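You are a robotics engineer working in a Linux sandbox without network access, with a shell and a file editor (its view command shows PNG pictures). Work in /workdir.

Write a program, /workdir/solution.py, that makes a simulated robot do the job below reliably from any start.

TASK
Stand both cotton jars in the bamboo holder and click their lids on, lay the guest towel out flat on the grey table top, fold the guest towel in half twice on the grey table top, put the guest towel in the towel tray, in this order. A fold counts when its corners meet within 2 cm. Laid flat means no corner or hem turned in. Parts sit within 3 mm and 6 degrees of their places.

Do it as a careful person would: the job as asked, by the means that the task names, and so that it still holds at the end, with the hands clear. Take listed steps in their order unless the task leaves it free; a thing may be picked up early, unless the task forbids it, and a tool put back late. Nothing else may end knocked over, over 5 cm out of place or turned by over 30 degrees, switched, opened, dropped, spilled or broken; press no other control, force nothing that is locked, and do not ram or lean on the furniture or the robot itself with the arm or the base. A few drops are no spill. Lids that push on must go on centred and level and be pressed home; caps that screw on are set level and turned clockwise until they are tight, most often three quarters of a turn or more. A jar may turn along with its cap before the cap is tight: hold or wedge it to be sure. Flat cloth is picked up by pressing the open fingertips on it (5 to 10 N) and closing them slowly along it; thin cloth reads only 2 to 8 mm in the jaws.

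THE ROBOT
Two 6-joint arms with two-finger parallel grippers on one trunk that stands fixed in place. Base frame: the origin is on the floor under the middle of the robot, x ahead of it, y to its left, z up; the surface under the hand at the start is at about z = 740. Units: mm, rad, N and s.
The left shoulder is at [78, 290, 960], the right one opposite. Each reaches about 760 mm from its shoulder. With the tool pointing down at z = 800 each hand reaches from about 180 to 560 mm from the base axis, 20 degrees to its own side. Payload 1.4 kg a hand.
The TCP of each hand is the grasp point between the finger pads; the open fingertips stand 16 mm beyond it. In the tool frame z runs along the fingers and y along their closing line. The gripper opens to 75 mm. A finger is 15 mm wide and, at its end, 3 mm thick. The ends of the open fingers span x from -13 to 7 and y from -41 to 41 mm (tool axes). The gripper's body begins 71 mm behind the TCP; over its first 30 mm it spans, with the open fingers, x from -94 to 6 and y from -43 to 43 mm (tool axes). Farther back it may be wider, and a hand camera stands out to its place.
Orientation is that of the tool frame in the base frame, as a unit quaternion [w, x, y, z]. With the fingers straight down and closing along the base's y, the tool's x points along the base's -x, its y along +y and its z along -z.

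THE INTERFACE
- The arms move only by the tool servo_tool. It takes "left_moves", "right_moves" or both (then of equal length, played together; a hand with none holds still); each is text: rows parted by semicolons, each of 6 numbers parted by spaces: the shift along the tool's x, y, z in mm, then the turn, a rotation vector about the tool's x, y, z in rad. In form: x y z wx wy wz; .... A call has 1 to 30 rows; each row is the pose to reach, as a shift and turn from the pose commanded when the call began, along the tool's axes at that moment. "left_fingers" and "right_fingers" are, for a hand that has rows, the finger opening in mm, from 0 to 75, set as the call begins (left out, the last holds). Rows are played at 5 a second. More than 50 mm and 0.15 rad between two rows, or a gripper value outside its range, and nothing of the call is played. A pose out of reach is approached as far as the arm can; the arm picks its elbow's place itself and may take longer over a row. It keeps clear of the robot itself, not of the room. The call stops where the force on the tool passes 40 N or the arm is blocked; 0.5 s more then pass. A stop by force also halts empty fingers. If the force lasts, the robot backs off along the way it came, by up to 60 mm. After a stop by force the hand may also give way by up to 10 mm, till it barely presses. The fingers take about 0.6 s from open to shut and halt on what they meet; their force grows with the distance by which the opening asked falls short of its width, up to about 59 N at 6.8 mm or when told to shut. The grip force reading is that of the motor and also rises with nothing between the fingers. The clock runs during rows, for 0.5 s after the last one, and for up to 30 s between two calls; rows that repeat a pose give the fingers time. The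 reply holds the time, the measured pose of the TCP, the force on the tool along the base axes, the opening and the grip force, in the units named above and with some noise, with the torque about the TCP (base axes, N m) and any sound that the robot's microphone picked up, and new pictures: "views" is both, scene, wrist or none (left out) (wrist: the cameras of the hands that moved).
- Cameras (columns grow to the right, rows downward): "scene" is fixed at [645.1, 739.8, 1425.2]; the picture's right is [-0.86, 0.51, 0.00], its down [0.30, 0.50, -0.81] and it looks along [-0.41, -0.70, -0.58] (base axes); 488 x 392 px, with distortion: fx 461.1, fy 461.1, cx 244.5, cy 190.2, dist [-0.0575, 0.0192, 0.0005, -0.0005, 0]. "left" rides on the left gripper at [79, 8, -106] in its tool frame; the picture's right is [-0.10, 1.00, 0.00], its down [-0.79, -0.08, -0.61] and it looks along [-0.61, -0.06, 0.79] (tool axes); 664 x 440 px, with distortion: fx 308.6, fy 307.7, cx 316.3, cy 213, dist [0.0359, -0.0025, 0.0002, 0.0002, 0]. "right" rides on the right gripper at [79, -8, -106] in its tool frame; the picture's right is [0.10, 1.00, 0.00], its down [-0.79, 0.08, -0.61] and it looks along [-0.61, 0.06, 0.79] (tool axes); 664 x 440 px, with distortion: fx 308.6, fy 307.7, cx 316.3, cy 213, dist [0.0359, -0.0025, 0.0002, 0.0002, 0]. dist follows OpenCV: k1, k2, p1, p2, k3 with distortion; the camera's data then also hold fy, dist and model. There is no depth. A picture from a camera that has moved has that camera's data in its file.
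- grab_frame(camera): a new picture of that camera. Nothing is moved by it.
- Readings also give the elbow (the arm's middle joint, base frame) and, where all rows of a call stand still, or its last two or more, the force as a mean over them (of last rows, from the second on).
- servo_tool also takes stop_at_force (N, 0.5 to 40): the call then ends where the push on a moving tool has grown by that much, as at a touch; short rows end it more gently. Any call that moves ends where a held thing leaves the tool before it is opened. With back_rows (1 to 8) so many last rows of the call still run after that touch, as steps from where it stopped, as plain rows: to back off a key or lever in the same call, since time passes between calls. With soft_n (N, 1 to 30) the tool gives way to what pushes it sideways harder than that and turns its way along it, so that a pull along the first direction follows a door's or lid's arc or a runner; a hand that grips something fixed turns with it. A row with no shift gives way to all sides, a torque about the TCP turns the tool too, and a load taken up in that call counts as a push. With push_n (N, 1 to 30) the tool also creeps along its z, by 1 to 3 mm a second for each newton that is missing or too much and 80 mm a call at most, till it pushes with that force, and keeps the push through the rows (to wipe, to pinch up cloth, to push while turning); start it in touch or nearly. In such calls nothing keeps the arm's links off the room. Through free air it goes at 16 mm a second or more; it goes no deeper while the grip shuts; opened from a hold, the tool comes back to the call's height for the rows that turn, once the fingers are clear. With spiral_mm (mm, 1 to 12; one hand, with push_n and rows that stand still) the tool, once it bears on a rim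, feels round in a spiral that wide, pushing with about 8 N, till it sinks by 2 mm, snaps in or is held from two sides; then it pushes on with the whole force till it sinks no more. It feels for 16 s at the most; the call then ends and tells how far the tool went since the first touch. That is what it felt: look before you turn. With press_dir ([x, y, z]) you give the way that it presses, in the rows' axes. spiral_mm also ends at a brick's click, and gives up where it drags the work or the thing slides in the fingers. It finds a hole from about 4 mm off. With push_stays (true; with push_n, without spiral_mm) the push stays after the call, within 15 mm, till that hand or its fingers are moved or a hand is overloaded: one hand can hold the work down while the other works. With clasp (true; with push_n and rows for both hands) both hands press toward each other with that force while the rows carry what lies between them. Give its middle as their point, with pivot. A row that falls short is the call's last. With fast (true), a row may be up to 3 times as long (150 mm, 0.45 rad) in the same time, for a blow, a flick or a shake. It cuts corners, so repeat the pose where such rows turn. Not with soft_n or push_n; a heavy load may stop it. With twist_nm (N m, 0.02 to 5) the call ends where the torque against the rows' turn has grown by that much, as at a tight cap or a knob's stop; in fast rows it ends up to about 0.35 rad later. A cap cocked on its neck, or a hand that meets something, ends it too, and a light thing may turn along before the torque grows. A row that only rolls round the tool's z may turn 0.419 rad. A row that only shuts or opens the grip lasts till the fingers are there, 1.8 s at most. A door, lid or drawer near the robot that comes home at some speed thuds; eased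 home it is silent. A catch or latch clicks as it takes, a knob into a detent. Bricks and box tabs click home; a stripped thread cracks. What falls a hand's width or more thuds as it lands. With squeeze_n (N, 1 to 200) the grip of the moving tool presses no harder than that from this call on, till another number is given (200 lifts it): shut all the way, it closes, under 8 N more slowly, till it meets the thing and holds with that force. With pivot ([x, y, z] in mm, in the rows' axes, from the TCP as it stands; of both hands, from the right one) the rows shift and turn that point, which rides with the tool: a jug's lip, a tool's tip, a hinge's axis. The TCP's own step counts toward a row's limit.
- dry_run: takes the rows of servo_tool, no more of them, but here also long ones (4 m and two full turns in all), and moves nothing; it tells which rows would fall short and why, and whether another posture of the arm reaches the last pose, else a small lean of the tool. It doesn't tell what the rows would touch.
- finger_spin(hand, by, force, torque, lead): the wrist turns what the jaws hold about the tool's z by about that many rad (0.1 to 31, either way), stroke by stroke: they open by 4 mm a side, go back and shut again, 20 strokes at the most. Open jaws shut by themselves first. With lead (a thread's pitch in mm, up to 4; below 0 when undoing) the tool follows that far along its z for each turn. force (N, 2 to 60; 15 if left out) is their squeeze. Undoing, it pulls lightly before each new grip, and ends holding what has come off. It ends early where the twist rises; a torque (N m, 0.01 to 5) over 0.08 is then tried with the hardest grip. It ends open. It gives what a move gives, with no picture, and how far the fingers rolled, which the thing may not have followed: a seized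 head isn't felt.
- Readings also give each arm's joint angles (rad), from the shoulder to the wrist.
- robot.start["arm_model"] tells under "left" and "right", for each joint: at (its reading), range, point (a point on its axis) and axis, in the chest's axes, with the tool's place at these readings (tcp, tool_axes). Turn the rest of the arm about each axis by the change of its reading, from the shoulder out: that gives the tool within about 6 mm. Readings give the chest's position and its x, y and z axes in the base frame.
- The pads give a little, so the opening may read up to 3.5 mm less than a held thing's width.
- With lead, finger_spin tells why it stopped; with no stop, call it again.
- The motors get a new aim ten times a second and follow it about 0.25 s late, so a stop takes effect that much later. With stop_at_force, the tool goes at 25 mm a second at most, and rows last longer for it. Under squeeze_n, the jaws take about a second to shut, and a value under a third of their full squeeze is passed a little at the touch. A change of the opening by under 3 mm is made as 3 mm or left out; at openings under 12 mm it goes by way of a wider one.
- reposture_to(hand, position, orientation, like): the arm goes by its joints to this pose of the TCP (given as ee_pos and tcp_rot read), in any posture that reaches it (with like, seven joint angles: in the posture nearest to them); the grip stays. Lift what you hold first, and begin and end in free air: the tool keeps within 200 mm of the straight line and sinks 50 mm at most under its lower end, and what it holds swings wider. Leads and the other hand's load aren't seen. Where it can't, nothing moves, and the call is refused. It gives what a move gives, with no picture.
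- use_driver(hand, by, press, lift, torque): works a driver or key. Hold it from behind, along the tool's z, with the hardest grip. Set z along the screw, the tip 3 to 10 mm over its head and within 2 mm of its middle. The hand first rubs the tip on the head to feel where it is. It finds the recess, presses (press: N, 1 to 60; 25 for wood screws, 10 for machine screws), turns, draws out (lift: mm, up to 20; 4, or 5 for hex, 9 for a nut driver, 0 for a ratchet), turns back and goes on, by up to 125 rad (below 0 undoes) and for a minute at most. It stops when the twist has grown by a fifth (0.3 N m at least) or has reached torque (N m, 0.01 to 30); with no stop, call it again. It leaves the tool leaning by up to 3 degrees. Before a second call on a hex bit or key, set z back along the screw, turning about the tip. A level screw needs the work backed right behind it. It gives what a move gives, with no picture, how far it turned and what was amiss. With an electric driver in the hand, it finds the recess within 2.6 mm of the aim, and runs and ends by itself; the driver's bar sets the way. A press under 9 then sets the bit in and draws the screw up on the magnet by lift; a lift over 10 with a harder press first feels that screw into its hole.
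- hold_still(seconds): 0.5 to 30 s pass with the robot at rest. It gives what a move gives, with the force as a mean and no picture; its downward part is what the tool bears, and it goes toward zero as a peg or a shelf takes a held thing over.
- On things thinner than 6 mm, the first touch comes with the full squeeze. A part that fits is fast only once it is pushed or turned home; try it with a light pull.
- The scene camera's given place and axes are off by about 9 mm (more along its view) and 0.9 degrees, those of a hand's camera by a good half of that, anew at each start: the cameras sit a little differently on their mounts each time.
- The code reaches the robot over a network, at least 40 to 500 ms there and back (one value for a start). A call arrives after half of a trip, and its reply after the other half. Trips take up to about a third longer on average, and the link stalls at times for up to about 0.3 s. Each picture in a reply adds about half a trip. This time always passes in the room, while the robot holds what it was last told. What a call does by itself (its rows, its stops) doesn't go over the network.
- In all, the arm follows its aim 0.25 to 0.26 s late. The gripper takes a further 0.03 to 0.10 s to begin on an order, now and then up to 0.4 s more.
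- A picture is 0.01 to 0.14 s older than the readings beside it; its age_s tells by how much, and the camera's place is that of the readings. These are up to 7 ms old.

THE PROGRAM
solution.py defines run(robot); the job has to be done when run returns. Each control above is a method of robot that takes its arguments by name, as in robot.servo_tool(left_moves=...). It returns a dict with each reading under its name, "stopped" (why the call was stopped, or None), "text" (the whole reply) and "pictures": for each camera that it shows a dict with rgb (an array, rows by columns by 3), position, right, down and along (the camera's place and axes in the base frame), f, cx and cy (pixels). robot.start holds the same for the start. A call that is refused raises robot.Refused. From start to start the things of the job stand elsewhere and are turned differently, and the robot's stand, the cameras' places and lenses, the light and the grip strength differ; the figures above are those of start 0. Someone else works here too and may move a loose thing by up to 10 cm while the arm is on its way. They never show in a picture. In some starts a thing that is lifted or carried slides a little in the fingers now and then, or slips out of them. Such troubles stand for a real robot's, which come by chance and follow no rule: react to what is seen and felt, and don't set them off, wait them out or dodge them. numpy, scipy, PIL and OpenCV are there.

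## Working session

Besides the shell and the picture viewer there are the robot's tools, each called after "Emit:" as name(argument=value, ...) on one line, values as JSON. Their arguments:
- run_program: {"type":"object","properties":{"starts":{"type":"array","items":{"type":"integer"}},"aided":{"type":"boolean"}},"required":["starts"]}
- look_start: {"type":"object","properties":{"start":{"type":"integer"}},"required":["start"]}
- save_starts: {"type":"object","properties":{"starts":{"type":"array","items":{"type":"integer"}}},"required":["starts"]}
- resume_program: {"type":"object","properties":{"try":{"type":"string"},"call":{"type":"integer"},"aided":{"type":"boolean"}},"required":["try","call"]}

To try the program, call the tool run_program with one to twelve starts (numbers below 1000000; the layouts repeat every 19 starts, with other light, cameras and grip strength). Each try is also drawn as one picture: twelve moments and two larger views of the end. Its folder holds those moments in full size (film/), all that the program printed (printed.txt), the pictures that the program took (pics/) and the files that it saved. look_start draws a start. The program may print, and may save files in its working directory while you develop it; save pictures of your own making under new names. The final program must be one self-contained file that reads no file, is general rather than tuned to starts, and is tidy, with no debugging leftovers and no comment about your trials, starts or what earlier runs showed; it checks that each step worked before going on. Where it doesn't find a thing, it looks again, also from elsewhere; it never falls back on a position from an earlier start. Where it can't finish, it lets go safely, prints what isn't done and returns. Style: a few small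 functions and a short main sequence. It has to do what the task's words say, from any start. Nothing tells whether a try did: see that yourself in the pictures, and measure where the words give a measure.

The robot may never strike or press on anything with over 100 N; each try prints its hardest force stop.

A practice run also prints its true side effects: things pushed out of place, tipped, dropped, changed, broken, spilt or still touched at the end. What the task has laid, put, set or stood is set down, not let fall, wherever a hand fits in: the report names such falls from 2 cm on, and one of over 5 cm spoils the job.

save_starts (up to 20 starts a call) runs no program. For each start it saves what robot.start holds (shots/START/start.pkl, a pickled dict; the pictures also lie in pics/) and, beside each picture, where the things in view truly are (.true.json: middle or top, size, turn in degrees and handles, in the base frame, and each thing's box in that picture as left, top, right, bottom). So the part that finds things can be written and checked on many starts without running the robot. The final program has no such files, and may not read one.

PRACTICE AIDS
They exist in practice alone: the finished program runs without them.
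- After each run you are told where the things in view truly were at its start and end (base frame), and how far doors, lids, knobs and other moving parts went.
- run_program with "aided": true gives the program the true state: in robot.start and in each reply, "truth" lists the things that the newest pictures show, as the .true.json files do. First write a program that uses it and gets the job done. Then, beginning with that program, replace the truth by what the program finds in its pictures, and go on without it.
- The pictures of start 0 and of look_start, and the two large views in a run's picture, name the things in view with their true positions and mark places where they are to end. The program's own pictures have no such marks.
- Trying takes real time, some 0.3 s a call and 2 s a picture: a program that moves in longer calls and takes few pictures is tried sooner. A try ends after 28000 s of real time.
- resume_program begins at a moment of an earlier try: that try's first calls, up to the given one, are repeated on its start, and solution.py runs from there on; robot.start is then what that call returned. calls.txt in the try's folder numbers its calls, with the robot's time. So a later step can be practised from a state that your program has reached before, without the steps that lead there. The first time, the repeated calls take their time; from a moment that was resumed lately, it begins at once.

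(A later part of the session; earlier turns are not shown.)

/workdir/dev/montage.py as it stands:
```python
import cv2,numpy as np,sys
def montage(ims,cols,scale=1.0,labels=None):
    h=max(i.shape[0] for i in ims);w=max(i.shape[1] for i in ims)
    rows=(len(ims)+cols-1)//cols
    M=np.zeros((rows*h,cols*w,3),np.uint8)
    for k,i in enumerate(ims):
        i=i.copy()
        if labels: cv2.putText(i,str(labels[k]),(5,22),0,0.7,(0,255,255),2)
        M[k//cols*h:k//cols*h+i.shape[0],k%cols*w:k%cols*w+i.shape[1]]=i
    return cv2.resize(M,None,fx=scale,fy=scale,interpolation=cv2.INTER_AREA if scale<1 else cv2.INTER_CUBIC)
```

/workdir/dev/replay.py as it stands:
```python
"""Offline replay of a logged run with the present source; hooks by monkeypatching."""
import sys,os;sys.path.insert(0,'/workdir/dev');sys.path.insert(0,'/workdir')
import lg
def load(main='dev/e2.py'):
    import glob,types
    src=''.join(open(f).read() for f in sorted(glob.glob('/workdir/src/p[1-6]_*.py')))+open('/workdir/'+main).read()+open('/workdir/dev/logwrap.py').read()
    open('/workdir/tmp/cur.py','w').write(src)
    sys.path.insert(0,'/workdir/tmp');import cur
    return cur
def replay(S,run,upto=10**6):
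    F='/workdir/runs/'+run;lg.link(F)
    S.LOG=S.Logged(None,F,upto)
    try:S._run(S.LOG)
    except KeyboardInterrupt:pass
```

```bash
cd /workdir; cat src/p1_*.py src/p2_*.py
```

```text
"""Stand two cotton jars in their holder and lid them; flatten, fold and put away a guest towel.

The arms' readings are centimetres and degrees off, so the program first looks round with the hand
cameras and fits the arms' errors together with the places of the things. All poses after that are
true ones: 4 x 4 matrices in the base frame, in millimetres.
"""
import copy
import itertools
from collections import namedtuple
from contextlib import suppress
from functools import cached_property
from operator import itemgetter

import cv2
import numpy as np
from scipy.ndimage import gaussian_filter1d, map_coordinates, maximum_filter1d
from scipy.spatial.transform import Rotation

TABLE = 740.0
UP = np.array([0.0, 0.0, 1.0])
by_first = itemgetter(0)


class Failed(Exception):
    """A step could not be done."""


# ---------------------------------------------------------------- geometry

def turn(vector):
    return cv2.Rodrigues(np.asarray(vector, float))[0]


def turn_of(rotation):
    sine = (rotation - rotation.T)[[2, 0, 1], [1, 2, 0]] / 2
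    if np.trace(rotation) < 0:
        return Rotation.from_matrix(rotation).as_rotvec()
    return sine / np.sinc(np.arctan2(length(sine), (np.trace(rotation) - 1) / 2) / np.pi)


def about_y(angle):
    return turn([0, angle, 0])


def about_z(angle):
    return turn([0, 0, angle])


def frame(place=(0, 0, 0), rotation=None):
    pose = np.eye(4)
    pose[:3, 3] = place
    if rotation is not None:
        pose[:3, :3] = rotation
    return pose


def nudge(twist):
    return frame(twist[:3], turn(twist[3:]))


def twist_of(pose):
    return np.r_[pose[:3, 3], turn_of(pose[:3, :3])]


def inverse(pose):
    return frame(-pose[:3, 3] @ pose[:3, :3], pose[:3, :3].T)


def carry(pose, points):
    return np.asarray(points, float) @ pose[:3, :3].T + pose[:3, 3]


def shifted(pose, shift):
    return frame(shift) @ pose


def raised(pose, z):
    return shifted(pose, UP * max(0, z - pose[2, 3]))


def between(first, last, share):
    swing = turn(share * turn_of(first[:3, :3].T @ last[:3, :3]))
    return frame(first[:3, 3] + share * (last[:3, 3] - first[:3, 3]), first[:3, :3] @ swing)


def length(vector):
    return np.sqrt(np.einsum("...i,...i", vector, vector))


def unit(vector):
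    return vector / (length(vector)[..., None] + 1e-12)


def heading(vector):
    return np.arctan2(vector[1], vector[0])


def toward(angle):
    return np.array([np.cos(angle), np.sin(angle)])


def left_of(vector):
    return np.stack([-vector[..., 1], vector[..., 0]], -1)


def at_height(place, z):
    return np.array([place[0], place[1], z])


def off_segment(points, first, last):
    share = np.clip((points - first) @ (last - first) / (length(last - first) ** 2 + 1e-9), 0, 1)
    return length(points - first - share[..., None] * (last - first))


# ---------------------------------------------------------------- the arms' geometry

DOWN = np.diag([-1.0, 1.0, -1.0])
LOWEST = np.array([-2.583, -1.536, 0.5, -1.536, 0.035, -2.059])
HIGHEST = np.array([3.019, 2.059, 3.054, 1.536, 3.107, 2.059])
UPPER_ARM, FOREARM, WRIST_DROP = 264.0, np.array([245.0, 0, 60]), 74.0
WRIST_TO_TCP = np.array([44.0, 0, 166.3])
# The arm's errors: six joint offsets, the shift and lean of its foot, the give of four joints.
USUAL_ERRORS = np.r_[np.zeros(10), -0.012, 0, 1e-3, 1.8e-3, 5.5e-3, 0.03]
ERROR_SPREAD = np.r_[0.02, 0.02, 0.02, 0.06, 0.04, 0.06, 12, 7, 6, 0.004, 0.008, 0.002, 5e-4, 1e-3, 2e-3, 0.016]
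STIFFNESS = np.array([420.0, 420.0, 280.0, 24.0, 24.0, 24.0])
CAMERA_MOUNT = {"left": frame([79.5, 7.9, -105.7], turn([-0.496, -0.548, 1.602])),
                "right": frame([79.5, -7.9, -105.7], turn([-0.533, -0.484, 1.416]))}


def aimed(bearing, tilt=0.0, spin=0.0):
    """The tool pointing down, leaned out along a bearing by tilt and rolled about its axis by spin."""
    return about_z(bearing) @ about_y(-tilt) @ about_z(spin) @ DOWN


class Arm:
    """One arm: its chain of joints, its fitted errors and its camera's mount."""

    def __init__(self, name):
        self.name = name
        self.side = 1.0 if name == "left" else -1.0
        self.foot = np.array([60.0, 300.0 * self.side, 960.0])
        self.errors = USUAL_ERRORS.copy()
        self.mount = CAMERA_MOUNT[name]
        self.white = self.reading = self.joints = self.opening = self.force = self.held = self.order = None
        self.calls = 0

    def chain(self, joints):
        """The tool's pose and the places of shoulder, elbow and the two wrist joints, as built."""
        rotation = about_z(-self.side * joints[0])
        places = [self.foot + rotation[:, 0] * 20]
        links = (UP * UPPER_ARM, FOREARM, -UP * WRIST_DROP)
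        for angle, link in zip(joints[1:4] - [0, np.pi / 2, np.pi / 2], links):
            rotation = rotation @ about_y(angle)
            places.append(places[-1] + rotation @ link)
        rotation = rotation @ turn([self.side * (joints[4] - np.pi / 2), 0, 0])
        rotation = rotation @ about_z(self.side * joints[5]) @ DOWN
        return frame(places[-1] + rotation @ WRIST_TO_TCP, rotation), np.array(places)

    def solve(self, pose):
        """The joint angles of a pose as built; one out of reach gives a straight elbow."""
        wrist = carry(pose, -WRIST_TO_TCP) - self.foot
        bearing = heading(wrist)
        m = about_z(-bearing) @ pose[:3, :3] @ DOWN
        pitch, sway = np.arctan2(m[0, 2], m[2, 2]), np.arcsin(np.clip(-m[1, 2], -1, 1))
        out = length(wrist[:2]) - 20 + WRIST_DROP * np.sin(pitch)
        up = wrist[2] + WRIST_DROP * np.cos(pitch)
        fore = length(FOREARM)
        bend = np.arccos(np.clip((out**2 + up**2 - UPPER_ARM**2 - fore**2) / (2 * UPPER_ARM * fore), -1, 1))
        shoulder = np.arctan2(out, up) - np.arctan2(fore * np.sin(bend), UPPER_ARM + fore * np.cos(bend))
        elbow = bend + np.arctan2(FOREARM[2], FOREARM[0])
        return np.array([-self.side * bearing, shoulder, elbow, pitch + np.pi - shoulder - elbow,
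                         np.pi / 2 + self.side * sway, self.side * np.arctan2(m[1, 0], m[1, 1])])

    def load(self, joints):
        """The torque of the arm's own weight on its second to fifth joint, in N m."""
        tool, places = self.chain(joints)
        middles = np.vstack([(places[:3] + places[1:]) / 2, places[3] + tool[:3, :3] @ [5, 0, 57]])
        weights = np.array([12.8, 9.8, 4.4, 11.3]) / 1000
        moments = np.array([weights[k:] @ (middles[k:, :2] - places[k, :2]) for k in range(4)])
        out = toward(-self.side * joints[0])
        return np.r_[moments[:3] @ out, self.side * np.cos(joints[1:4].sum()) * moments[3] @ left_of(out)]

    def truly(self, joints, errors=None, load=None):
        """Where the tool truly is when the motors read these angles."""
        errors = self.errors if errors is None else errors
        give = np.r_[0, errors[12:] * (self.load(joints) if load is None else load), 0]
        stand = frame(self.foot) @ nudge(errors[6:12]) @ frame(-self.foot)
        return stand @ self.chain(joints + errors[:6] + give)[0]

    def to_joints(self, pose):
        """The motor angles that put the tool truly at a pose."""
        stand = frame(self.foot) @ nudge(self.errors[6:12]) @ frame(-self.foot)
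        joints = self.solve(inverse(stand) @ pose) - self.errors[:6]
        return joints - np.r_[0, self.errors[12:] * self.load(joints), 0]

    def slack(self, pose):
        """How far, in rad, the joints stay from their ends, and the elbow from straight; below zero: out of reach."""
        joints = self.to_joints(pose)
        return min(((joints - LOWEST) * [1, 1, 0.5, 1, 1, 1]).min(), (HIGHEST - joints).min())

    def pressing(self, pose, force):
        """The pose to aim at so that the soft joints push straight down with a force, the tool resting at a pose."""
        joints = self.to_joints(pose)
        levers = self.chain(joints)[0][2, 3] - np.array([self.chain(joints + step)[0][2, 3] for step in np.eye(6) / 1000])
        return self.truly(joints + force * levers / STIFFNESS)

    def swing(self, first, last):
        """Poses from one to another with the joints turning evenly, no lower than a straight line."""
        start, end = self.to_joints(first), self.to_joints(last)
        count = rows_between(first, last, ROW_SHIFT)
        path = [self.truly(start + (end - start) * (k + 1) / count) for k in range(count)]
        heights = np.linspace(first[2, 3], last[2, 3], count + 1)[1:]
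        return [raised(pose, z) for pose, z in zip(path[:-1], heights)] + [last]

    def bearing(self, place):
        return heading(np.asarray(place)[:2] - self.foot[:2])

    def distance(self, place):
        return length(np.asarray(place)[:2] - self.foot[:2])

    def polar(self, inward, distance, z, tilt=0.0, spin=0.0):
        """A pose by its bearing toward the robot's middle and its distance from the arm's foot."""
        bearing = -self.side * inward
        place = at_height(self.foot[:2] + distance * toward(bearing), z)
        return frame(place, aimed(bearing, tilt, -self.side * spin))

    def body(self, pose=None):
        """Points along the arm and its hand, at a pose or as they stand."""
        tool, places = self.chain(self.joints if pose is None else self.to_joints(pose))
        line = np.vstack([places, carry(tool, [[-44, 0, -100], [0, 0, -30], [0, 0, -100], [79, 0, -106]])])
        return np.linspace(line[:-1], line[1:], 6).reshape(-1, 3)

    @property
    def pose(self):
        return self.truly(self.joints)

    @property
    def place(self):
        return self.pose[:3, 3]

    @property
    def aim(self):
        """The pose that the arm was last told to take."""
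        return self.truly(self.solve(self.order))

    def built(self, pose):
        """What the arm reads when it truly is at a pose."""
        return self.chain(self.to_joints(pose))[0]


# ---------------------------------------------------------------- moving

ROW_SHIFT, ROW_TURN = 45.0, 0.13


def rows_between(first, last, step):
    shift = length(last[:3, 3] - first[:3, 3])
    swing = length(turn_of(first[:3, :3].T @ last[:3, :3]))
    return int(np.ceil(max(1, shift / step, swing / ROW_TURN)))


class Rig:
    """The robot, commanded in true poses."""

    def __init__(self, robot):
        self.robot, self.heard, self.stopped = robot, "", False
        self.arms = (Arm("left"), Arm("right"))
        self.note(robot.start)
        for arm in self.arms:
            arm.order = arm.reading

    def other(self, arm):
        return self.arms[arm is self.arms[0]]

    def note(self, reply):
        self.reply = reply
        self.heard += str(reply.get("heard", ""))
        for arm in self.arms:
            w, x, y, z = reply[arm.name + "_tcp_rot"]
            arm.reading = frame(reply[arm.name + "_ee_pos"], Rotation.from_quat([x, y, z, w]).as_matrix())
            arm.joints = arm.solve(arm.reading)
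            arm.opening = reply[arm.name + "_opening"]
            arm.force = np.array(reply[arm.name + "_ft_force"])

    def send(self, rows, fingers=None, touching=False, **options):
        """Play {arm: [pose from the last order, ...]} in one call; tell whether it stopped early."""
        for arm, poses in rows.items():
            options[arm.name + "_moves"] = "; ".join(" ".join("%.4f" % v for v in twist_of(p)) for p in poses)
            if fingers is not None:
                options[arm.name + "_fingers"] = fingers
        self.note(self.robot.servo_tool(**options))
        self.stopped = bool(self.reply["stopped"]) or any("out of reach" in key for key in self.reply)
        for arm, poses in rows.items():
            # The standing order is not told: after a stop or a push it is the reading, and near it in free air.
            arm.calls = 1 if self.stopped or "push_n" in options else min(arm.calls + 1, 6)
            arm.order = between(arm.reading, arm.order @ poses[-1], 1 if touching and arm.calls > 1 else 1 - 1 / arm.calls)
        return self.stopped

    def play(self, steps, views=None, **options):
        """Play {arm: [pose, ...]}, a row for each pose."""
        count = len(next(iter(steps.values())))
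        for begin in range(0, count, 30):
            if views and begin + 30 >= count:
                options["views"] = views
            if self.send({arm: [inverse(arm.order) @ arm.built(pose) for pose in poses[begin:begin + 30]]
                          for arm, poses in steps.items()}, **options):
                break
        return self.stopped

    def move(self, ways, step=ROW_SHIFT, rest=0, **options):
        """Move in straight lines through {arm: [pose, ...]}, both arms in time, and rest so many rows."""
        steps = {arm: [arm.aim] for arm in ways}
        for index in range(max(len(way) for way in ways.values())):
            goals = {arm: way[min(index, len(way) - 1)] for arm, way in ways.items()}
            count = max(rows_between(steps[arm][-1], goal, step) for arm, goal in goals.items())
            for arm, goal in goals.items():
                steps[arm] += [between(steps[arm][-1], goal, (k + 1) / count) for k in range(count)]
        return self.play({arm: poses[1:] + poses[-1:] * rest for arm, poses in steps.items()}, **options)

    def stay(self, arms, rows, **options):
        return self.send({arm: [np.eye(4)] * rows for arm in arms}, **options)

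    def press(self, arm, force):
        """Push straight down from where the tool rests, slowly up to a force, and ease off again."""
        shares = np.r_[np.linspace(0.1, 1, 10), 1, 1, 0.7, 0.4, 0.15, 0]
        return self.play({arm: [arm.pressing(arm.pose, force * share) for share in shares]})

    def views(self, *arms):
        """Pictures from some hands, once they have come to rest."""
        for _ in range(4):
            before = [arm.place for arm in arms]
            self.stay(arms, 1, views="wrist")
            if max(length(arm.place - place) for arm, place in zip(arms, before)) < 2.5:
                break
        return [View(arm, self.reply["pictures"][arm.name], self.other(arm).body()) for arm in arms]
```

```bash
cd /workdir; cat dev/logwrap.py; cat dev/e39.py; cat dev/lay.py
```

```text
# ---------------------------------------------------------------- DEV ONLY
import pickle, time, traceback, os, glob
np.set_printoptions(precision=1, suppress=True, linewidth=200)
def _load(folder):
    L = pickle.load(open(folder + '/log.pkl', 'rb'))
    return L
def _pics(folder, r):
    r = dict(r)
    if r.get('pictures'):
        r['pictures'] = {k: dict(v, rgb=cv2.imread('%s/pics/%s' % (folder, v['file']))[..., ::-1].copy()) for k, v in r['pictures'].items()}
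    return r
class Logged:
    def __init__(s, robot, folder=None, upto=0):
        s.robot = robot; s.log = []; s.n = 0; s.folder = folder; s.old = _load(folder)[:upto + 1] if folder else []
        s.Refused = robot.Refused if robot else ValueError; s.t0 = time.time()
        s.start = _pics(folder, s.old[0][2]) if folder else robot.start
        s.keep('start', {}, s.start)
    def keep(s, name, k, r):
        r = dict(r); s.last = r
        if r.get('pictures'):
            if len(s.log) < len(s.old): r['pictures'] = s.old[len(s.log)][2]['pictures']
            else:
                r['pictures'] = {c: dict({a: b for a, b in p.items() if a != 'rgb'}, sum=int(p['rgb'][::7, ::7].sum())) for c, p in r['pictures'].items()}
        s.log.append((name, k, r))
    def __getattr__(s, name):
        def call(**k):
            if len(s.log) < len(s.old): r = _pics(s.folder, s.old[len(s.log)][2])
            elif s.robot is None: raise KeyboardInterrupt
            else: r = getattr(s.robot, name)(**k)
            s.keep(name, k, r); return r
        return call
    def save(s): pickle.dump(s.log, open('log.pkl', 'wb'))
_run = run
def run(robot):
    global LOG
    LOG = Logged(robot, *RESUME)
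    try: _run(LOG)
    except Exception as e: open('err.txt', 'w').write(traceback.format_exc()); print(repr(e)[:100], [f.name for f in traceback.extract_tb(e.__traceback__)][2:8])
    finally: LOG.save(); 'SCENE' in globals() and save_state(); print('calls', len(LOG.log), 'clock', LOG.last.get('clock'), 'real %.0f' % (time.time() - LOG.t0))
RESUME = ()
def DBG(*a):
    with open('dbg.txt', 'a') as f: print('[%d]' % (len(LOG.log) - 1), *['%.1f' % x if isinstance(x, float) else x for x in a], file=f)
def NEWS():
    r = LOG.last
    return {k: r[k] for k in r if k not in LOG.start and k not in ('truth',) and 'mean force' not in k and 'joints allow' not in k and 'so far' not in k} or ''
def true_towel():
    """the towel's own corners, in the program's frame"""
    seen = dict(SEEN)
    for _, _, r in LOG.log:
        for t in r.get('truth') or []: seen[t['name']] = t
    if 'guest towel' not in seen or 'towel tray' not in seen or 'bamboo holder' not in seen: return None
    A = np.array([seen[n]['centre'][:2] for n in ('bamboo holder', 'towel tray')]); B = np.array([SCENE.one(k).place[:2] for k in ('holder', 'tray')])
    R = about_z(heading(B[1] - B[0]) - heading(A[1] - A[0]))
    return (np.array(seen['guest towel']['own_corners']) - np.r_[A.mean(0), 0]) @ R.T + np.r_[B.mean(0), 0], seen['guest towel']['lies_open']
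def TRUE(*arms):
    t = true_towel()
    if t is None: return ''
    return ' '.join([str(t[0].round().astype(int).tolist()).replace(' ', ''), str(t[1])] + ['%s%s' % (a.name[0], str(fingertips(a.pose).round().astype(int).tolist()).replace(' ', '')) for a in arms])
def SHOW(views, cloth):
    g = cloth.grid; tot = 0; w = 1e-6
    for v in views:
        im = []
        for c in range(3):
            x, s = v.from_above(v.picture['rgb'][..., c] / v.arm.white[c], g, TABLE + 2); im.append(x)
        tot = tot + np.dstack(im) * s[..., None] ** 8; w = w + s[..., None] ** 8
    im = np.ascontiguousarray(np.clip(tot / w * 210, 0, 255).astype(np.uint8)[..., ::-1])
    for p, h in zip(cloth.outline, cloth.hidden): im[tuple(g.index(p).round().astype(int).clip(0, len(im) - 1)[::-1])] = (255, 0, 255) if h else (0, 0, 0)
    im = np.ascontiguousarray(im.swapaxes(0, 1)[::-1, ::-1])
    px = lambda p: (len(im) - 1 - g.index(p)[::-1]).round().astype(int).tolist()
    for c in cloth.corners:
        cv2.line(im, px(c.place), px(c.place + 45 * c.inward), (0, 255, 255), 1); cv2.putText(im, '%.1f' % c.flaw, px(c.place - 25 * c.inward), 0, 0.4, (0, 0, 0))
    t = true_towel()
    if t:
        for k, p in enumerate(t[0]): cv2.circle(im, px(p), 2, (0, 0, 255), -1); cv2.putText(im, str(k), px(p + 6), 0, 0.4, (0, 0, 255))
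    cv2.imwrite('top_%03d.png' % (len(LOG.log) - 1), im)
    DBG('seen', len(views), 'views', TRUE())
def variant(table):
    for k in range(1000):
        try: os.mkdir('/workdir/tmp/queue/%d' % k)
        except FileExistsError: continue
        print('variant', k, table[k % len(table)]); DBG('variant', table[k % len(table)]); return table[k % len(table)]
def restore(run):
    """scene as at the end of a logged run, from its saved state"""
    global SCENE
    st = pickle.load(open('/workdir/runs/%s/state.pkl' % run, 'rb'))
    rig = Rig(LOG); SCENE = Scene(rig)
    for a, d in zip(rig.arms, st['arms']): a.errors, a.mount, a.white = d
    for k, p, s in st['things']: t = Thing(k, p); t.seat = s; SCENE.things.append(t)
    global SEEN; SEEN = st['truth']
    return rig, SCENE
SEEN = {}
def save_state(path='state.pkl'):
    seen = dict(SEEN)
    for _, _, r in LOG.log:
        for t in r.get('truth') or []: seen[t['name']] = t
    pickle.dump(dict(arms=[(a.errors, a.mount, a.white) for a in SCENE.rig.arms], things=[(t.kind, t.pose, t.seat) for t in SCENE.things], truth=seen), open(path, 'wb'))
def SNAP(tag, *arms):
    r = LOG.grab_frame(camera='scene')
    p = r['pictures']['scene']
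    cv2.imwrite('snap_%03d_%s.png' % (len(LOG.log) - 1, tag), p['rgb'][..., ::-1])
    DBG(tag, TRUE(*arms))
def REL(away=None):
    t = true_towel()
    if t is None: return ''
    T = t[0]; o = T[np.argmin(T[:, 2])]
    d = lambda a, b: int(round(length((T[a] - T[b])[:2])))
    return 'REL %s short %d %d long %d %d diag %d %d open %.2f' % (str([[int(round(v)) for v in (p - [o[0], o[1], 740])] for p in T]).replace(' ', ''), d(0, 1), d(2, 3), d(1, 2), d(0, 3), d(0, 2), d(1, 3), t[1])
def HANG():
    t = true_towel()
    if t is None: return ''
    T = t[0]; top = np.argsort(-T[:, 2])[:2]
    return 'lengths %s' % [int(length(T[k] - T[k ^ 1])) for k in sorted(top, key=lambda k: -T[k, 1])]
class TimeUp(Exception): pass
BUDGET, AGAIN = 1e9, 0
def LIMIT():
    if time.time() - LOG.t0 > BUDGET: raise TimeUp
def ENOUGH():
    DBG('SUCCESS'); return time.time() - LOG.t0 > AGAIN
def snap(tag, arm):
    if not SNAPS: return
    r = LOG.grab_frame(camera=arm.name)
    cv2.imwrite('snap_%03d_%s.png' % (len(LOG.log), tag), r['pictures'][arm.name]['rgb'][..., ::-1])
SNAPS = True
def view_from(scene, place, direction, distance=250):
    best = None
    for arm in scene.rig.arms:
        for swerve in np.radians(np.arange(-105, 106, 15)):
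            pose = scene.viewpoint(arm, place, distance, swerve)
            if pose is not None:
                off = unit((pose @ arm.mount)[:3, 3] - place)
                score = off @ unit(at_height(direction, 1.6))
                if best is None or score > best[0]: best = score, arm, pose, off
    if best is None: return None
    _, arm, pose, off = best
    scene.park(scene.rig.other(arm))
    v = scene.look({arm: pose}, room=60, fingers=75)[0]
    DBG('CLOSE', arm.name, 'place', place, 'dir', 100 * direction, 'off', 100 * off, 'cam', twist_of(v.camera).round(5).tolist(), TRUE())
    return v
def CLOSE(corner):
    DBG('CORNER', corner.place.round(1).tolist(), corner.axes.round(3).tolist())
    view_from(SCENE, at_height(corner.place + [70, 50] @ corner.axes, TABLE + 12), np.array([1e-3, 0]), 250)
    view_from(SCENE, at_height(corner.place + [0, 30] @ corner.axes, TABLE + 12), -2 * unit([1, 0.5] @ corner.axes), 220)
def Q(tag, arm, along, hand):
    T = true_towel()[0][ORDER]; f = fingertips(arm.pose)
    M = np.array([along, hand * left_of(along)])
    P = np.c_[(T - T[0])[:, :2] @ M.T, T[:, 2] - TABLE]
    DBG('%-6s op %.1f z %3.0f end %s' % (tag, arm.opening, f[2] - TABLE, (M @ (T[0] - f)[:2]).round()), str(P.round().astype(int).tolist()).replace(' ', ''), 'max %.0f' % length(T[:, None, :2] - T[:, :2]).max())
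def transfer(scene, corner, middle, lies, floor0, floor1, V):
    rig, arm = scene.rig, scene.rig.arms[1]; inward, across = corner.axes; hand = np.sign(left_of(inward) @ across)
    place = corner.place + (PACKET[0] - V['deep']) * inward + V['wide'] * across; found = None
    for tilt, spin, lie in itertools.product(CLOTH_TILTS[:5], V['spins'], lies):
        pose = tips_at(at_height(place, TABLE + floor0 + 9), aimed(heading(inward) + spin, tilt))
        grip = Grip(0, [pose] * len(V['ws']), V['ws'], V['F'], heading(inward) + spin, tilt)
        way = [tips_at(at_height(middle + a * lie + hand * left_of(lie) * (V['wide'] - 76), TABLE + floor1 + h), aimed(heading(lie) + spin, tilt)) for a, h in V['way']]
        if not found and fits(scene, arm, grip) and all(possible(scene, arm, p) for p in way): found = grip, way, lie
    grip, way, lie = found
    Q('before', arm, inward, hand)
    grasp(scene, {arm: grip}); Q('lifted', arm, inward, hand); snap('l', arm)
    if arm.opening < V['least']:
        smooth_out(scene, arm, grip.poses[0], (35, 55, 73)); Q('back', arm, inward, hand); return None
    rig.move({arm: [tips_at(at_height(place - a * inward, TABLE + floor0 + h), grip.poses[0][:3, :3]) for a, h in V['up']]}, step=15, rest=2)
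    Q('hang', arm, inward, hand); SNAP('h', arm)
    rig.move({arm: arm.swing(arm.aim, way[0])}, step=22, rest=4); Q('over', arm, lie, hand)
    rig.move({arm: way[1:3]}, step=12); Q('touch', arm, lie, hand)
    rig.move({arm: way[3:]}, step=12); Q('down', arm, lie, hand); SNAP('d', arm)
    smooth_out(scene, arm, way[-1], (35, 55, 70)); Q('end', arm, lie, hand)
    return lie, hand
def run(robot):
    global ORDER
    rig, scene = restore('052_start28'); V = dict(BASE, **variant(VARIANTS)); tray = scene.one('tray')
    box = np.array([[508.0, 37.0], [500.0, -177.0], [347.0, 43.0], [339.0, -171.0]])
    corner = open_corner(box, np.array([1, -1.])); ORDER = np.argsort(true_towel()[0][:, 2]); scene.park(rig.arms[0])
    spots = [(tray.place[:2], (tray.pose[:2, 1], -tray.pose[:2, 1]), 6), (np.array([420., -100]), (np.array([0, 1.]), np.array([0, -1.])), 0)]
    floor = 0
    for k in range(V['n']):
        middle, lies, floor1 = spots[k % 2]
        got = transfer(scene, corner, middle, lies, floor, floor1, V)
        if got is None: break
        (lie, hand), floor = got, floor1
        view = scene.look({rig.arms[1]: scene.viewpoint(rig.arms[1], at_height(middle, TABLE), 360)}, room=60, fingers=75); snap('e', rig.arms[1])
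        cloth = Cloth(view, middle, 12 + floor); corner = open_corner(cloth.box(lie), -lie - hand * left_of(lie)); neat(cloth, lie, PACKET)
        T = true_towel()[0][:, :2]
        if length(T[:, None] - T).max() > 45: break
BASE = dict(deep=50, wide=76, ws=[75, 55, 35, 0], F=9, least=9, n=3, up=[(15, 60), (80, 150), (110, 215)], way=[(-110, 215), (-105, 185), (-60, 135), (0, 70), (56, 22), (56, 12)])
VARIANTS = [dict(spins=(0, np.pi)), dict(spins=(np.pi / 2, -np.pi / 2), deep=58)]
"""python3 dev/lay.py RUN..: corner offsets by layer (u: inward along hems, v: inward along open end), relative to the bottom corner"""
import sys,glob,re,json,numpy as np
def rel(l): return np.array(json.loads(re.search(r'REL (\[\[.*?\]\])',l).group(1)),float)
def fmt(P): return ' '.join('(%3d,%3d,%2d)'%tuple(np.round(p)) for p in P)
def spread(P): return max(np.hypot(*(a-b)[:2]) for a in P for b in P)
ALL={}
for run in sys.argv[1:]:
  for d in sorted(glob.glob('/workdir/runs/%s_start*'%run),key=lambda d:int(d.split('start')[-1])):
    try: L=open(d+'/dbg.txt').read().split('\n')
    except OSError: continue
    state=None;order=None
    for i,l in enumerate(L):
        t=l.split('] ',1)[-1];c=l.split(']')[0][1:]
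        if t.startswith(('FOLD1','FOLD2','TRAY')): state=t
        if t.startswith('ROUND'): state=None
        if t.startswith('lifted'): lifted=t.split('[[')[0][7:]
        if t.startswith('CORNER'): axes=np.array(json.loads(t[t.index('[['):]))
        if t.startswith('box') and state=='FOLD1': F1=rel(t);state=None
        if t.startswith('box') and state in('FOLD2','TRAY'):
            P=rel(t)
            if state=='FOLD2':
                along=F1[:,:2]@axes[0];rest=np.argsort(along)[:2];lift=np.argsort(along)[2:]
                rest=rest[np.argsort(P[rest,2])];order=[rest[0],rest[1],3-rest[1],3-rest[0]]
                G=np.c_[(F1[:,:2])@axes.T,F1[:,2]][order];a=G[1]-G[0];b=(G[2]-G[3])*[-1,1,1]
                print('%s @%s  F1 rest(%3d,%3d) lift(%3d,%3d)'%(d.split('/')[-1],c,a[0],a[1],b[0],b[1]))
                ALL.setdefault('F1',[]).append([a,b])
            Q=np.c_[(P[:,:2]-P[order[0],:2])@axes.T,P[:,2]][order]
            print('      %-5s %s  max %2d  %s'%(state,fmt(Q[1:]),spread(Q),lifted));ALL.setdefault(state,[]).append(Q[1:]);state=None
for k,v in ALL.items(): print(k,len(v),'median',fmt(np.median(v,0)),'mad',fmt(1.48*np.median(abs(v-np.median(v,0)),0)))
```

```bash
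cd /workdir; cat tmp/t14.py; cat src/p4_*.py | sed -n 1,140p
```

```text
import sys;sys.path.insert(0,'/workdir/tmp');from t13 import *
ims=[]
for s in range(19):
    sc,tw=layout(s);t0=time.time();print(s,end=' ')
    im=np.full((300,400,3),255,np.uint8);px=lambda p:np.stack([200-np.asarray(p)[...,1]/4,260-np.asarray(p)[...,0]/4],-1).round().astype(np.int32)
    for t in sc.things:
        z=S.KINDS[t.kind].size
        if len(z)==2: cv2.polylines(im,[px(S.carry(t.pose,np.array([[1,1,0],[1,-1,0],[-1,-1,0],[-1,1,0]])*[z[0]/2,z[1]/2,0]))],True,(0,0,0))
    cv2.rectangle(im,px([168,437]).tolist(),px([-68,-437]).tolist(),(150,150,150))
    for a in sc.rig.arms: cv2.circle(im,px(a.foot).tolist(),660//4,(255,200,200))
    for k,p in enumerate(tw):cv2.circle(im,px(p).tolist(),2,(0,0,255) if k==2 else (0,160,0),-1)
    try:
        st=S.find_station(sc);F=S.station_points(st,np.array([1,-1,1,-1])*206,np.array([1,1,-1,-1])*145);cv2.polylines(im,[px(F[[0,1,3,2]])],True,(160,160,0),2)
        P=S.plan_second_fold(sc,np.r_[F[2:]+190*st.away,F[2:]+40*st.away]);a=P.grip.edge;b=P.goal+P.grip.aside;cv2.arrowedLine(im,px(a).tolist(),px(b).tolist(),(255,0,0) if P.arm.side>0 else (0,0,255))
        print('f2',P.arm.name,'tilt %.0f cost %.2f'%(np.degrees(P.grip.tilt),P.cost),'to', 'left' if P.grip.inward[1]>0 else 'right',end=' ')
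        M=S.plan_lift(sc,S.OpenCorner(P.goal,np.array([-P.grip.inward,S.unit(P.grip.aside)])));print('lift tilt %.0f'%np.degrees(M.grip.tilt),'outward' if sc.rig.arms[1].distance(M.goal[-1][:3,3])>sc.rig.arms[1].distance(M.goal[0][:3,3]) else 'inward',end=' ')
    except S.Failed as e:print(e,end='')
    print('%.1fs'%(time.time()-t0));ims.append(im)
cv2.imwrite('tmp/v.png',montage(ims,5,0.8,[str(i) for i in range(19)]))


# ---------------------------------------------------------------- the things on the table

class Thing:
    """A thing of some kind; its pose has the origin in the middle of its foot. Its seat is its pocket's number."""

    def __init__(self, kind, pose, seat=None):
        self.kind, self.pose, self.seat = kind, pose, seat

    @property
    def place(self):
        return self.pose[:3, 3]


Sighting = namedtuple("Sighting", "arm joints thing fit")
SIGHTING_NOISE = np.array([0.4, 0.4, 0.4, 0.0015, 0.0015, 0.0015])


def adjust(arms, sightings, rounds=8):
    """Fit the arms' errors and the things' places to all sightings; tell each sighting's misfit."""
    things = list(dict.fromkeys(s.thing for s in sightings))
    postures = {id(s.joints): (s.arm, s.joints, s.arm.load(s.joints)) for s in sightings}
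    whiten = np.array([np.linalg.inv(np.linalg.cholesky(np.eye(6) + s.fit.gain * SIGHTING_NOISE**2 @ s.fit.gain.T))
                       for s in sightings])
    count = len(USUAL_ERRORS)
    scale = np.r_[ERROR_SPREAD, 100, 100, 1]
    columns = np.array([np.r_[count * arms.index(s.arm) + np.arange(count),
                              2 * count + 3 * things.index(s.thing) + np.arange(3)] for s in sightings])

    def slide(step):
        return nudge([step[0], step[1], 0, 0, 0, step[2]])

    def misfits(change):
        cameras = {key: inverse(arm.truly(joints, arm.errors + change[:count], load) @ arm.mount)
                   for key, (arm, joints, load) in postures.items()}
        moved = slide(change[count:])
        twists = [twist_of(inverse(s.fit.seen) @ cameras[id(s.joints)] @ s.thing.pose @ moved) for s in sightings]
        raw = [s.fit.gain @ twist - s.fit.offset for s, twist in zip(sightings, twists)]
        return np.einsum("nij,nj->ni", whiten, raw)

    for _ in range(rounds):
        misfit = misfits(0 * scale)
        slopes = np.stack([(misfits(1e-4 * change) - misfit) / 1e-4 for change in np.diag(scale)], -1)
        weight = 1 / np.hypot(1, length(misfit) / max(4, 2 * np.median(length(misfit))))
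        design = np.zeros((len(sightings), 6, 2 * count + 3 * len(things)))
        np.put_along_axis(design, columns[:, None].repeat(6, 1), slopes * weight[:, None, None], 2)
        design = design.reshape(-1, design.shape[2])
        drift = np.r_[np.ravel([(arm.errors - USUAL_ERRORS) / ERROR_SPREAD for arm in arms]), [0] * 3 * len(things)]
        step = -np.linalg.solve(design.T @ design + np.eye(len(drift)),
                                design.T @ (misfit * weight[:, None]).ravel() + drift)
        for arm, change in zip(arms, step[:2 * count].reshape(2, -1)):
            arm.errors = arm.errors + change * ERROR_SPREAD
        for thing, change in zip(things, step[2 * count:].reshape(-1, 3)):
            thing.pose = thing.pose @ slide(change * scale[count:] * [1, 1, len(KINDS[thing.kind].size) - 1])
    return length(misfits(0 * scale))


def convincing(found, shown=0.6, matched=0.6):
    return found is not None and found.shown >= shown and found.matched >= matched


def first_sightings(views, kind):
    """Sightings of a thing that there is one of, each view on its own, before the arms are fitted."""
    finds = []
    for view in views:
        score, pose = spot([view], kind, view.arm.foot, 800)[0]
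        found = fit(view, kind, pose, 10, ROUGHLY) if score > 0.45 else None
        if convincing(found):
            finds.append((view, pose, found))
    if not finds:
        return []
    middle = min((pose for _, pose, _ in finds), key=lambda p: sum(length(p - q)[:2].sum() for _, q, _ in finds))
    thing, sightings = Thing(kind, middle), []
    for view, pose, found in finds:
        if pose[:3, 0] @ middle[:3, 0] < 0:
            found = fit(view, kind, pose @ frame(rotation=about_z(np.pi)), 10, ROUGHLY)
        if found and length(pose[:2, 3] - middle[:2, 3]) < 130 and abs(pose[:3, 0] @ middle[:3, 0]) > 0.9:
            sightings.append(Sighting(view.arm, view.joints, thing, found))
    return sightings


# Where the hands look from at first: degrees inward, distance, height, degrees of tilt and of spin.
SURVEY = [(-70, 200, 985, -5, 0), (-30, 190, 975, -10, 0), (-15, 330, 1120, 35, 100), (0, 190, 975, -10, 0),
          (10, 330, 990, 5, 0), (15, 300, 920, 10, 35), (25, 330, 1120, 35, -100), (38, 330, 1000, 5, 0),
          (48, 210, 975, -10, 0)]
NEEDED = {"table": 1, "holder": 1, "tray": 1, "lid": 2, "green jar": 1, "white jar": 1}


def hand_points(opening):
    """Points on the fingers, the gripper's body and the camera, in the tool's frame."""
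    finger = np.vstack([FINGER, [[-20, 45, -12], [6, 62, -72], [-45, 55, -72]]]) - [0, (75 - opening) / 2, 0]
    finger = np.vstack([finger, (finger + np.roll(finger, 1, 0)) / 2])
    body = np.array(list(itertools.product((-94, -60, -27, 6), (-43, 0, 43), (-71, -105, -150))))
    camera = np.array(list(itertools.product((40, 65, 93), (-22, 22), (-96, -125))))
    return np.vstack([finger, finger * [1, -1, 1], body, camera])


class Scene:
    """What is known of the things on the table, and moves that keep clear of them."""

    def __init__(self, rig):
        self.rig, self.things, self.sightings, self.barred = rig, [], [], []

    def all(self, *kinds):
        return [thing for thing in self.things if thing.kind in kinds]

    def one(self, kind):
        return self.all(kind)[0]

    def inside_table(self, places):
        return -outside("table", carry(inverse(self.one("table").pose), np.insert(places[..., :2], 2, 0, -1)))

    def stand_gap(self, points):
        """The least distance of some points from the robot's platform and from the feet of its arms."""
        gaps = [(abs(points - [50, 0, 828]) - [118, 437, 33]).max(1)]
        gaps += [np.maximum(length((points - arm.foot)[:, :2]) - 66, abs(points[:, 2] - 930) - 80) for arm in self.rig.arms]
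        return np.min(gaps)

    def gap(self, points, ignore=()):
        """The least distance of some points from the things and from the robot's stand."""
        gaps = [self.stand_gap(points)]
        for thing in self.things:
            if thing.kind != "table" and thing not in ignore:
                local = carry(inverse(thing.pose), points)
                gaps.append(np.maximum(outside(thing.kind, local), local[:, 2] - KINDS[thing.kind].height).min())
        return min(gaps)

    def room(self, arm, pose, opening=None, ignore=()):
        """The least distance of a hand, and of what it holds, from anything.

        The robot keeps its own distance from its stand, and goes by its readings for that.
        """
        points = hand_points(arm.opening if opening is None else opening)
        as_read = self.stand_gap(carry(arm.built(pose), points)) - 2
        if arm.held:
            points = np.vstack([points, carry(arm.held.pose, drum(JAR_RADIUS, (0, 20))[::4])])
        points = carry(pose, points)
        return min(as_read, self.gap(points, ignore), points[:, 2].min() - TABLE)
```

```bash
cd /workdir; cat tmp/t13.py; timeout 550 python3 tmp/t14.py; sed -n 140,330p src/p4_*.py
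```

```text
import sys,json,glob,pickle,time;sys.path.insert(0,'/workdir/dev')
import replay,numpy as np,cv2
S=replay.load();S.DBG=lambda*a:print(*a,end=' ')
from montage import montage
NAME={'bamboo holder':'holder','towel tray':'tray','grey table top':'table'}
def layout(s):
    T={}
    for f in glob.glob(f'/workdir/shots/{s}/pics/*.true.json')+glob.glob(f'/workdir/shots/{s+19}/pics/*.true.json'):
        for t in json.load(open(f))['things']:
            c=t.get('centre',t.get('top'))
            if t['name'] in NAME: T[NAME[t['name']]]=S.Thing(NAME[t['name']],S.frame([c[0],c[1],740],S.about_z(np.radians(t['yaw']))))
            if t['name']=='guest towel':tw=np.array(t['own_corners'])
    class R: start=pickle.load(open(f'/workdir/shots/{s}/start.pkl','rb'))
    sc=S.Scene(S.Rig(R));sc.things=list(T.values())
    if not sc.all('tray'): sc.things.append(S.Thing('tray',sc.one('table').pose@S.frame([375,-150,0])))
    far=max(S.pockets(sc),key=lambda p:S.reach_to(sc,p));a=min(sc.rig.arms,key=lambda a:a.distance(far))
    if a.distance(far)>665: sc.one('holder').pose=S.shifted(sc.one('holder').pose,S.at_height(-S.toward(a.bearing(far))*(a.distance(far)-655),0))
    for p in S.pockets(sc): sc.things+=[S.Thing('green jar',S.frame(p)),S.Thing('lid',S.frame(p+[0,0,64]))]
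    return sc,tw
if __name__=='__main__':
  ims=[]
  for s in range(19):
    sc,tw=layout(s);t0=time.time();print(s,end=' ')
    im=np.full((300,400,3),255,np.uint8);px=lambda p:np.stack([200-np.asarray(p)[...,1]/4,260-np.asarray(p)[...,0]/4],-1).round().astype(np.int32)
    for t in sc.things:
        z=S.KINDS[t.kind].size
        if len(z)==2: cv2.polylines(im,[px(S.carry(t.pose,np.array([[1,1,0],[1,-1,0],[-1,-1,0],[-1,1,0]])*[z[0]/2,z[1]/2,0]))],True,(0,0,0))
    cv2.rectangle(im,px([168,437]).tolist(),px([-68,-437]).tolist(),(150,150,150))
    for a in sc.rig.arms: cv2.circle(im,px(a.foot).tolist(),660//4,(255,200,200))
    for k,p in enumerate(tw):cv2.circle(im,px(p).tolist(),2,(0,0,255) if k==2 else (0,160,0),-1)
    try:
        st=S.find_station(sc);cv2.polylines(im,[px(S.station_points(st,np.array([1,1,-1,-1])*210,np.array([1,-1,-1,1])*150))],True,(160,160,0),2)
    except S.Failed as e:print(e,end='')
    print('%.1fs'%(time.time()-t0));ims.append(im)
  cv2.imwrite('tmp/v.png',montage(ims,5,0.8,[str(i) for i in range(19)]))
0 station -5.319040618683042 [ 445. -130.] 0.0 f2 right tilt 24 cost 0.61 to right lift tilt -8 outward 1.4s
1 station -8.131914561292195 [ 400. -265.] 0.0 f2 right tilt 0 cost 0.00 to right lift tilt 0 inward 2.0s
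2 station -2.3400876396285284 [ 415. -130.] 0.0 f2 right tilt 18 cost 0.50 to right lift tilt -8 outward 1.6s
3 there is no room on the table to lay the towel out10.6s
4 station 14.518074170842503 [ 430. -130.] 0.0 f2 right tilt 0 cost 0.00 to left lift tilt 0 outward 1.7s
5 station -3.536536997685402 [415.  20.] 0.0 f2 left tilt 0 cost 0.00 to right lift tilt 0 outward 1.2s
6 station 15.823183136861749 [430. 110.] 0.0 f2 left tilt 0 cost 0.31 to right lift tilt 18 outward 1.6s
7 station -2.847839273731584 [ 415. -130.] 0.0 f2 right tilt 18 cost 0.50 to right lift tilt -8 outward 1.8s
8 station -19.701149508313918 [ 430. -400.] 10.0 f2 right tilt 0 cost 0.00 to right lift tilt 0 inward 2.0s
9 station 12.269967094511664 [445. -55.] 0.0 f2 right tilt 0 cost 0.00 to left lift tilt 0 outward 1.3s
10 station -0.9437837946038986 [430. -25.] 0.0 f2 left tilt 18 cost 0.35 to right lift tilt 0 outward 1.2s
11 station 11.766552296197712 [430. -10.] 0.0 f2 right tilt 0 cost 0.00 to left lift tilt 0 outward 1.1s
12 station 4.593631401897863 [445.  35.] 0.0 f2 left tilt 0 cost 0.00 to right lift tilt 0 outward 1.1s
13 station 8.70839418179984 [ 430. -115.] 0.0 f2 right tilt 0 cost 0.00 to left lift tilt 0 outward 1.5s
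14 station 17.203437123251103 [430. -85.] 0.0 f2 right tilt 0 cost 0.00 to left lift tilt 0 outward 1.7s
15 station -0.0902759888368898 [415.  65.] 0.0 f2 right tilt 12 cost 0.35 to left lift tilt 6 outward 1.8s
16 station 1.8408020610782019 [ 430. -235.] 0.0 f2 right tilt 0 cost 0.10 to left lift tilt 6 outward 1.2s
17 station 21.653627358568322 [445.  20.] 0.0 f2 left tilt 0 cost 0.00 to right lift tilt 0 outward 1.4s
18 station 16.313095267028537 [430. 110.] 0.0 f2 left tilt 0 cost 0.31 to right lift tilt 18 outward 1.3s

    def way(self, arm, goal, room=12):
        """The lowest way to a pose that has room, or else the one with most room: up, across and down."""
        start, best = arm.aim, (-np.inf, None)
        room = min(room, max(12, min(self.room(arm, start), self.room(arm, goal)) - 5))
        for level in np.arange(min(start[2, 3], goal[2, 3]), max(start[2, 3], goal[2, 3], 980) + 12, 12):
            across = [raised(start, level)] + arm.swing(raised(start, level), raised(goal, level))
            halves = [between(a, b, 0.5) for a, b in zip(across, across[1:])]
            least = min(min(self.room(arm, pose), 1000 * arm.slack(pose)) for pose in across[1:-1] + halves)
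            if least >= room:
                return across + [goal]
            best = max(best, (least, across), key=by_first)
        return best[1] + [goal]

    def go(self, goals, room=12, **options):
        return self.rig.move({arm: self.way(arm, goal, room) for arm, goal in goals.items()}, **options)

    def look(self, goals, room=40, **options):
        self.go(goals, room, rest=1, **options)
        return self.rig.views(*goals)

    def park(self, *arms):
        goals = {arm: arm.polar(-0.3, 240, 980) for arm in arms}
        goals = {arm: goal for arm, goal in goals.items() if length(arm.place - goal[:3, 3]) > 30}
        if goals:
            self.go(goals, room=40)

    def viewpoint(self, arm, place, distance, swerve=0.0):
        """The steepest pose from which a hand's camera sees a place well clear of the fingers."""
        ahead = arm.mount[:3, 3] + distance * np.array([-0.29, 0, 0.957])
        for tilt, closer in itertools.product(np.radians(np.arange(-15, 55, 5)), (1, 0.87)):
            rotation = aimed(arm.bearing(place) + swerve, tilt)
            pose = frame(place - rotation @ (ahead * [1, 1, closer]), rotation)
            if arm.slack(pose) > 0.06 and self.room(arm, pose, 75) > 25 and pose[2, 3] > TABLE + 125:
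                return pose
        return None

    def view_of(self, arm, place, distance, swerve=0.0):
        """A list with one hand's view of a place, the other being parked; it is empty if that is out of reach."""
        pose = self.viewpoint(arm, place, distance, swerve)
        if pose is None:
            return []
        self.park(self.rig.other(arm))
        return self.look({arm: pose})

    def sight(self, views, reach):
        """Fit each thing in each view, from where it is thought to be."""
        sightings = []
        for view, thing in itertools.product(views, [thing for thing in self.all(*NEEDED) if thing.seat is None]):
            bare = view.without(self.all(*JARS)) if thing.kind == "holder" else view
            found = fit(bare, thing.kind, thing.pose, reach, ROUGHLY)
            if convincing(found, 0.45 if len(KINDS[thing.kind].size) == 1 else 0.05, 0.5):
                sightings.append(Sighting(view.arm, view.joints, thing, found))
        return sightings

    def discover(self, views, kind):
        """Add the things of a kind that are still missing and that the views bear out."""
        for score, pose in spot(views, kind, (350, 0), 720, count=5):
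            thing = Thing(kind, pose)
            if len(self.all(kind)) == NEEDED[kind] or score < (0.2 if kind == "table" else 0.4):
                break
            if kind == "table" or (self.inside_table(thing.place) > 0 and self.gap(thing.place[None], self.all("towel")) > 10
                                   and any(convincing(fit(v, kind, pose, 6, ROUGHLY), 0.35) for v in views)):
                self.things.append(thing)

    def missing(self):
        return [kind for kind, count in NEEDED.items() if len(self.all(kind)) < count]

    def learn(self, views, reach):
        """Look for what is missing, and fit arms and things to the views anew."""
        for kind in self.missing():
            self.discover(views, kind)
        self.sightings = self.sight(views, reach)
        adjust(self.rig.arms, self.sightings, 5)

    def least_seen(self, views):
        """The place on the table, within an arm's reach, of which the views show least."""
        grid = Grid((350, 0), 720, 20)
        seen = np.max([view.from_above(view.clear, grid, TABLE + 50)[1] for view in views], 0)
        near = np.min([length(grid.places - arm.foot[:2]) for arm in self.rig.arms], 0) < 700
        lack = cv2.blur(near * (self.inside_table(grid.places) > 20) * np.maximum(0, 0.6 - seen), (7, 7))
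        return at_height(grid.places[np.unravel_index(lack.argmax(), lack.shape)], TABLE + 30)

    def survey(self):
        """Look round and find the things; each arm sees holder and tray if it can, which ties the two together."""
        arms, views = self.rig.arms, []
        for posts in zip(SURVEY[::-1], SURVEY):
            views += self.look({arm: arm.polar(np.radians(p[0]), p[1], p[2], *np.radians(p[3:]))
                                for arm, p in zip(arms, posts)})
        for arm in arms:
            pictures = [view.picture for view in views if view.arm is arm]
            arm.white = table_white(pictures)
            fit_mount(arm, pictures)
        seen = self.calibrate(views)
        for arm, thing in itertools.product(arms, self.all("holder", "tray")):
            if seen.count((arm, thing.kind)) < 2:
                views += self.view_of(arm, thing.place, 400)
        self.calibrate(views)
        for _ in range(6):
            if self.missing():
                place = self.least_seen(views)
                views += self.view_of(min(arms, key=lambda arm: arm.distance(place)), place, 380)
                self.learn(views, 5)
        if self.missing():
            raise Failed("found no " + " and no ".join(self.missing()))

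    def calibrate(self, views):
        """Fit arms and things to some views, from coarse to fine; tell which arm has seen which landmark well."""
        arms, self.things = self.rig.arms, []
        for arm in arms:
            arm.errors = USUAL_ERRORS.copy()
        rough = first_sightings(views, "holder") + first_sightings(views, "tray")
        if rough:
            adjust(arms, rough)
        self.discover(views, "table")
        if not self.things:
            raise Failed("found no table")
        for reach in (20, 12):
            adjust(arms, rough + self.sight(views, reach), 5)
        for reach in (8, 4):
            self.learn(views, reach)
        grid = Grid((350, 0), 500, 10)
        heap = cv2.blur(evidence(views, "teal", grid, TABLE + 15), (17, 17)) - length(grid.places) / 2000
        self.things.append(Thing("towel", frame(at_height(grid.places.reshape(-1, 2)[heap.argmax()], TABLE))))
        return [(sighting.arm, sighting.thing.kind) for sighting in rough]

    def moved(self, thing, pose):
        """Note a thing's new pose, with what stands on it; the sightings made so far keep the old ones."""
        change = pose @ inverse(thing.pose)
        riders = [other for other in self.things if other.place[2] > thing.place[2] + 1
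                  and outside(thing.kind, carry(inverse(thing.pose), other.place)) < 0]
        for one in [thing] + riders:
            before = copy.copy(one)
            self.sightings = [s._replace(thing=before) if s.thing is one else s for s in self.sightings]
            one.pose = change @ one.pose

    def footings(self, view, thing):
        """The poses that look like a thing's own from a view: a loose one may have dropped onto the holder or a jar."""
        if thing.kind not in LOOSE or thing.seat is not None:
            return [thing.pose]
        holder, ray = self.one("holder"), thing.place + UP * KINDS[thing.kind].height / 2 - view.camera[:3, 3]
        sunk = POCKET_FLOOR + (JAR_HEIGHT - LID_PLUG) * (thing.kind == "lid")
        poses = [shifted(thing.pose, ray * (TABLE + z - thing.place[2]) / ray[2]) for z in (0, HOLDER_TOP, sunk)]
        on_top, in_seat = (carry(inverse(holder.pose), pose[:3, 3]) for pose in poses[1:])
        borne = [True, outside("holder", on_top) < 8, length(abs(in_seat[:2]) - [POCKET_SPACING, 0]) < 10]
        return list(itertools.compress(poses, borne))

    def measure(self, view, thing, shown=0.2):
        """A thing's pose as one view shows it, if it is about where it was."""
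        bare, best = view.without(self.all(*JARS)) if thing.kind == "holder" else view, (0, None)
        for guess in self.footings(view, thing):
            found = fit(bare, thing.kind, guess, 8)
            if convincing(found, shown, {"white jar": 0.38, "green jar": 0.45}.get(thing.kind, 0.6)):
                pose = view.camera @ found.seen
                yaw = heading(pose[:, 0]) * (len(KINDS[thing.kind].size) - 1)
                best = max(best, (found.matched, frame(at_height(pose[:2, 3], guess[2, 3]), about_z(yaw))), key=by_first)
        return best[1]

    def refind(self, view, thing, near=None):
        """Measure a thing anew, also if someone has moved it; tell how far off it was (None: not found)."""
        before = thing.place
        pose = self.measure(view, thing)
        if pose is None:
            others = [other.place for other in self.all(thing.kind) if other is not thing]
            for score, guess in spot([view], thing.kind, before if near is None else near, 150, before[2], count=2):
                if pose is None and score > 0.3 and all(length(guess[:2, 3] - p[:2]) > 25 for p in others):
                    if guess[:3, 0] @ thing.pose[:3, 0] < 0:
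                        guess = guess @ frame(rotation=about_z(np.pi))
                    pose = self.measure(view, Thing(thing.kind, guess, thing.seat), 0.4)
        if pose is None:
            return None
        if length(twist_of(inverse(thing.pose) @ pose) * [1, 1, 1, 0, 0, 80 * (thing.kind == "holder")]) > 4:
            self.moved(thing, pose)
        self.sightings += self.sight([view], 5)
        adjust(self.rig.arms, self.sightings, 2)
        pose = self.measure(view, thing)
        thing.pose = thing.pose if pose is None else pose
        return length(thing.place - before)

    def search(self, thing, also=()):
        """Look for a thing from above, where it was and at other places, from one side after the other."""
        for swerve, place in itertools.product((0, 0.7, -0.7), [thing.place, *also]):
            place = at_height(place, thing.place[2] + KINDS[thing.kind].height / 2)
            arms = sorted(self.rig.arms, key=lambda arm: (arm.held is not None, arm.distance(place)))
            for view in self.view_of(arms[0], place, 360, swerve) or self.view_of(arms[1], place, 360, swerve):
                if self.refind(view, thing, place) is not None:
                    return view
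        raise Failed("the %s is not to be found" % thing.kind)
```

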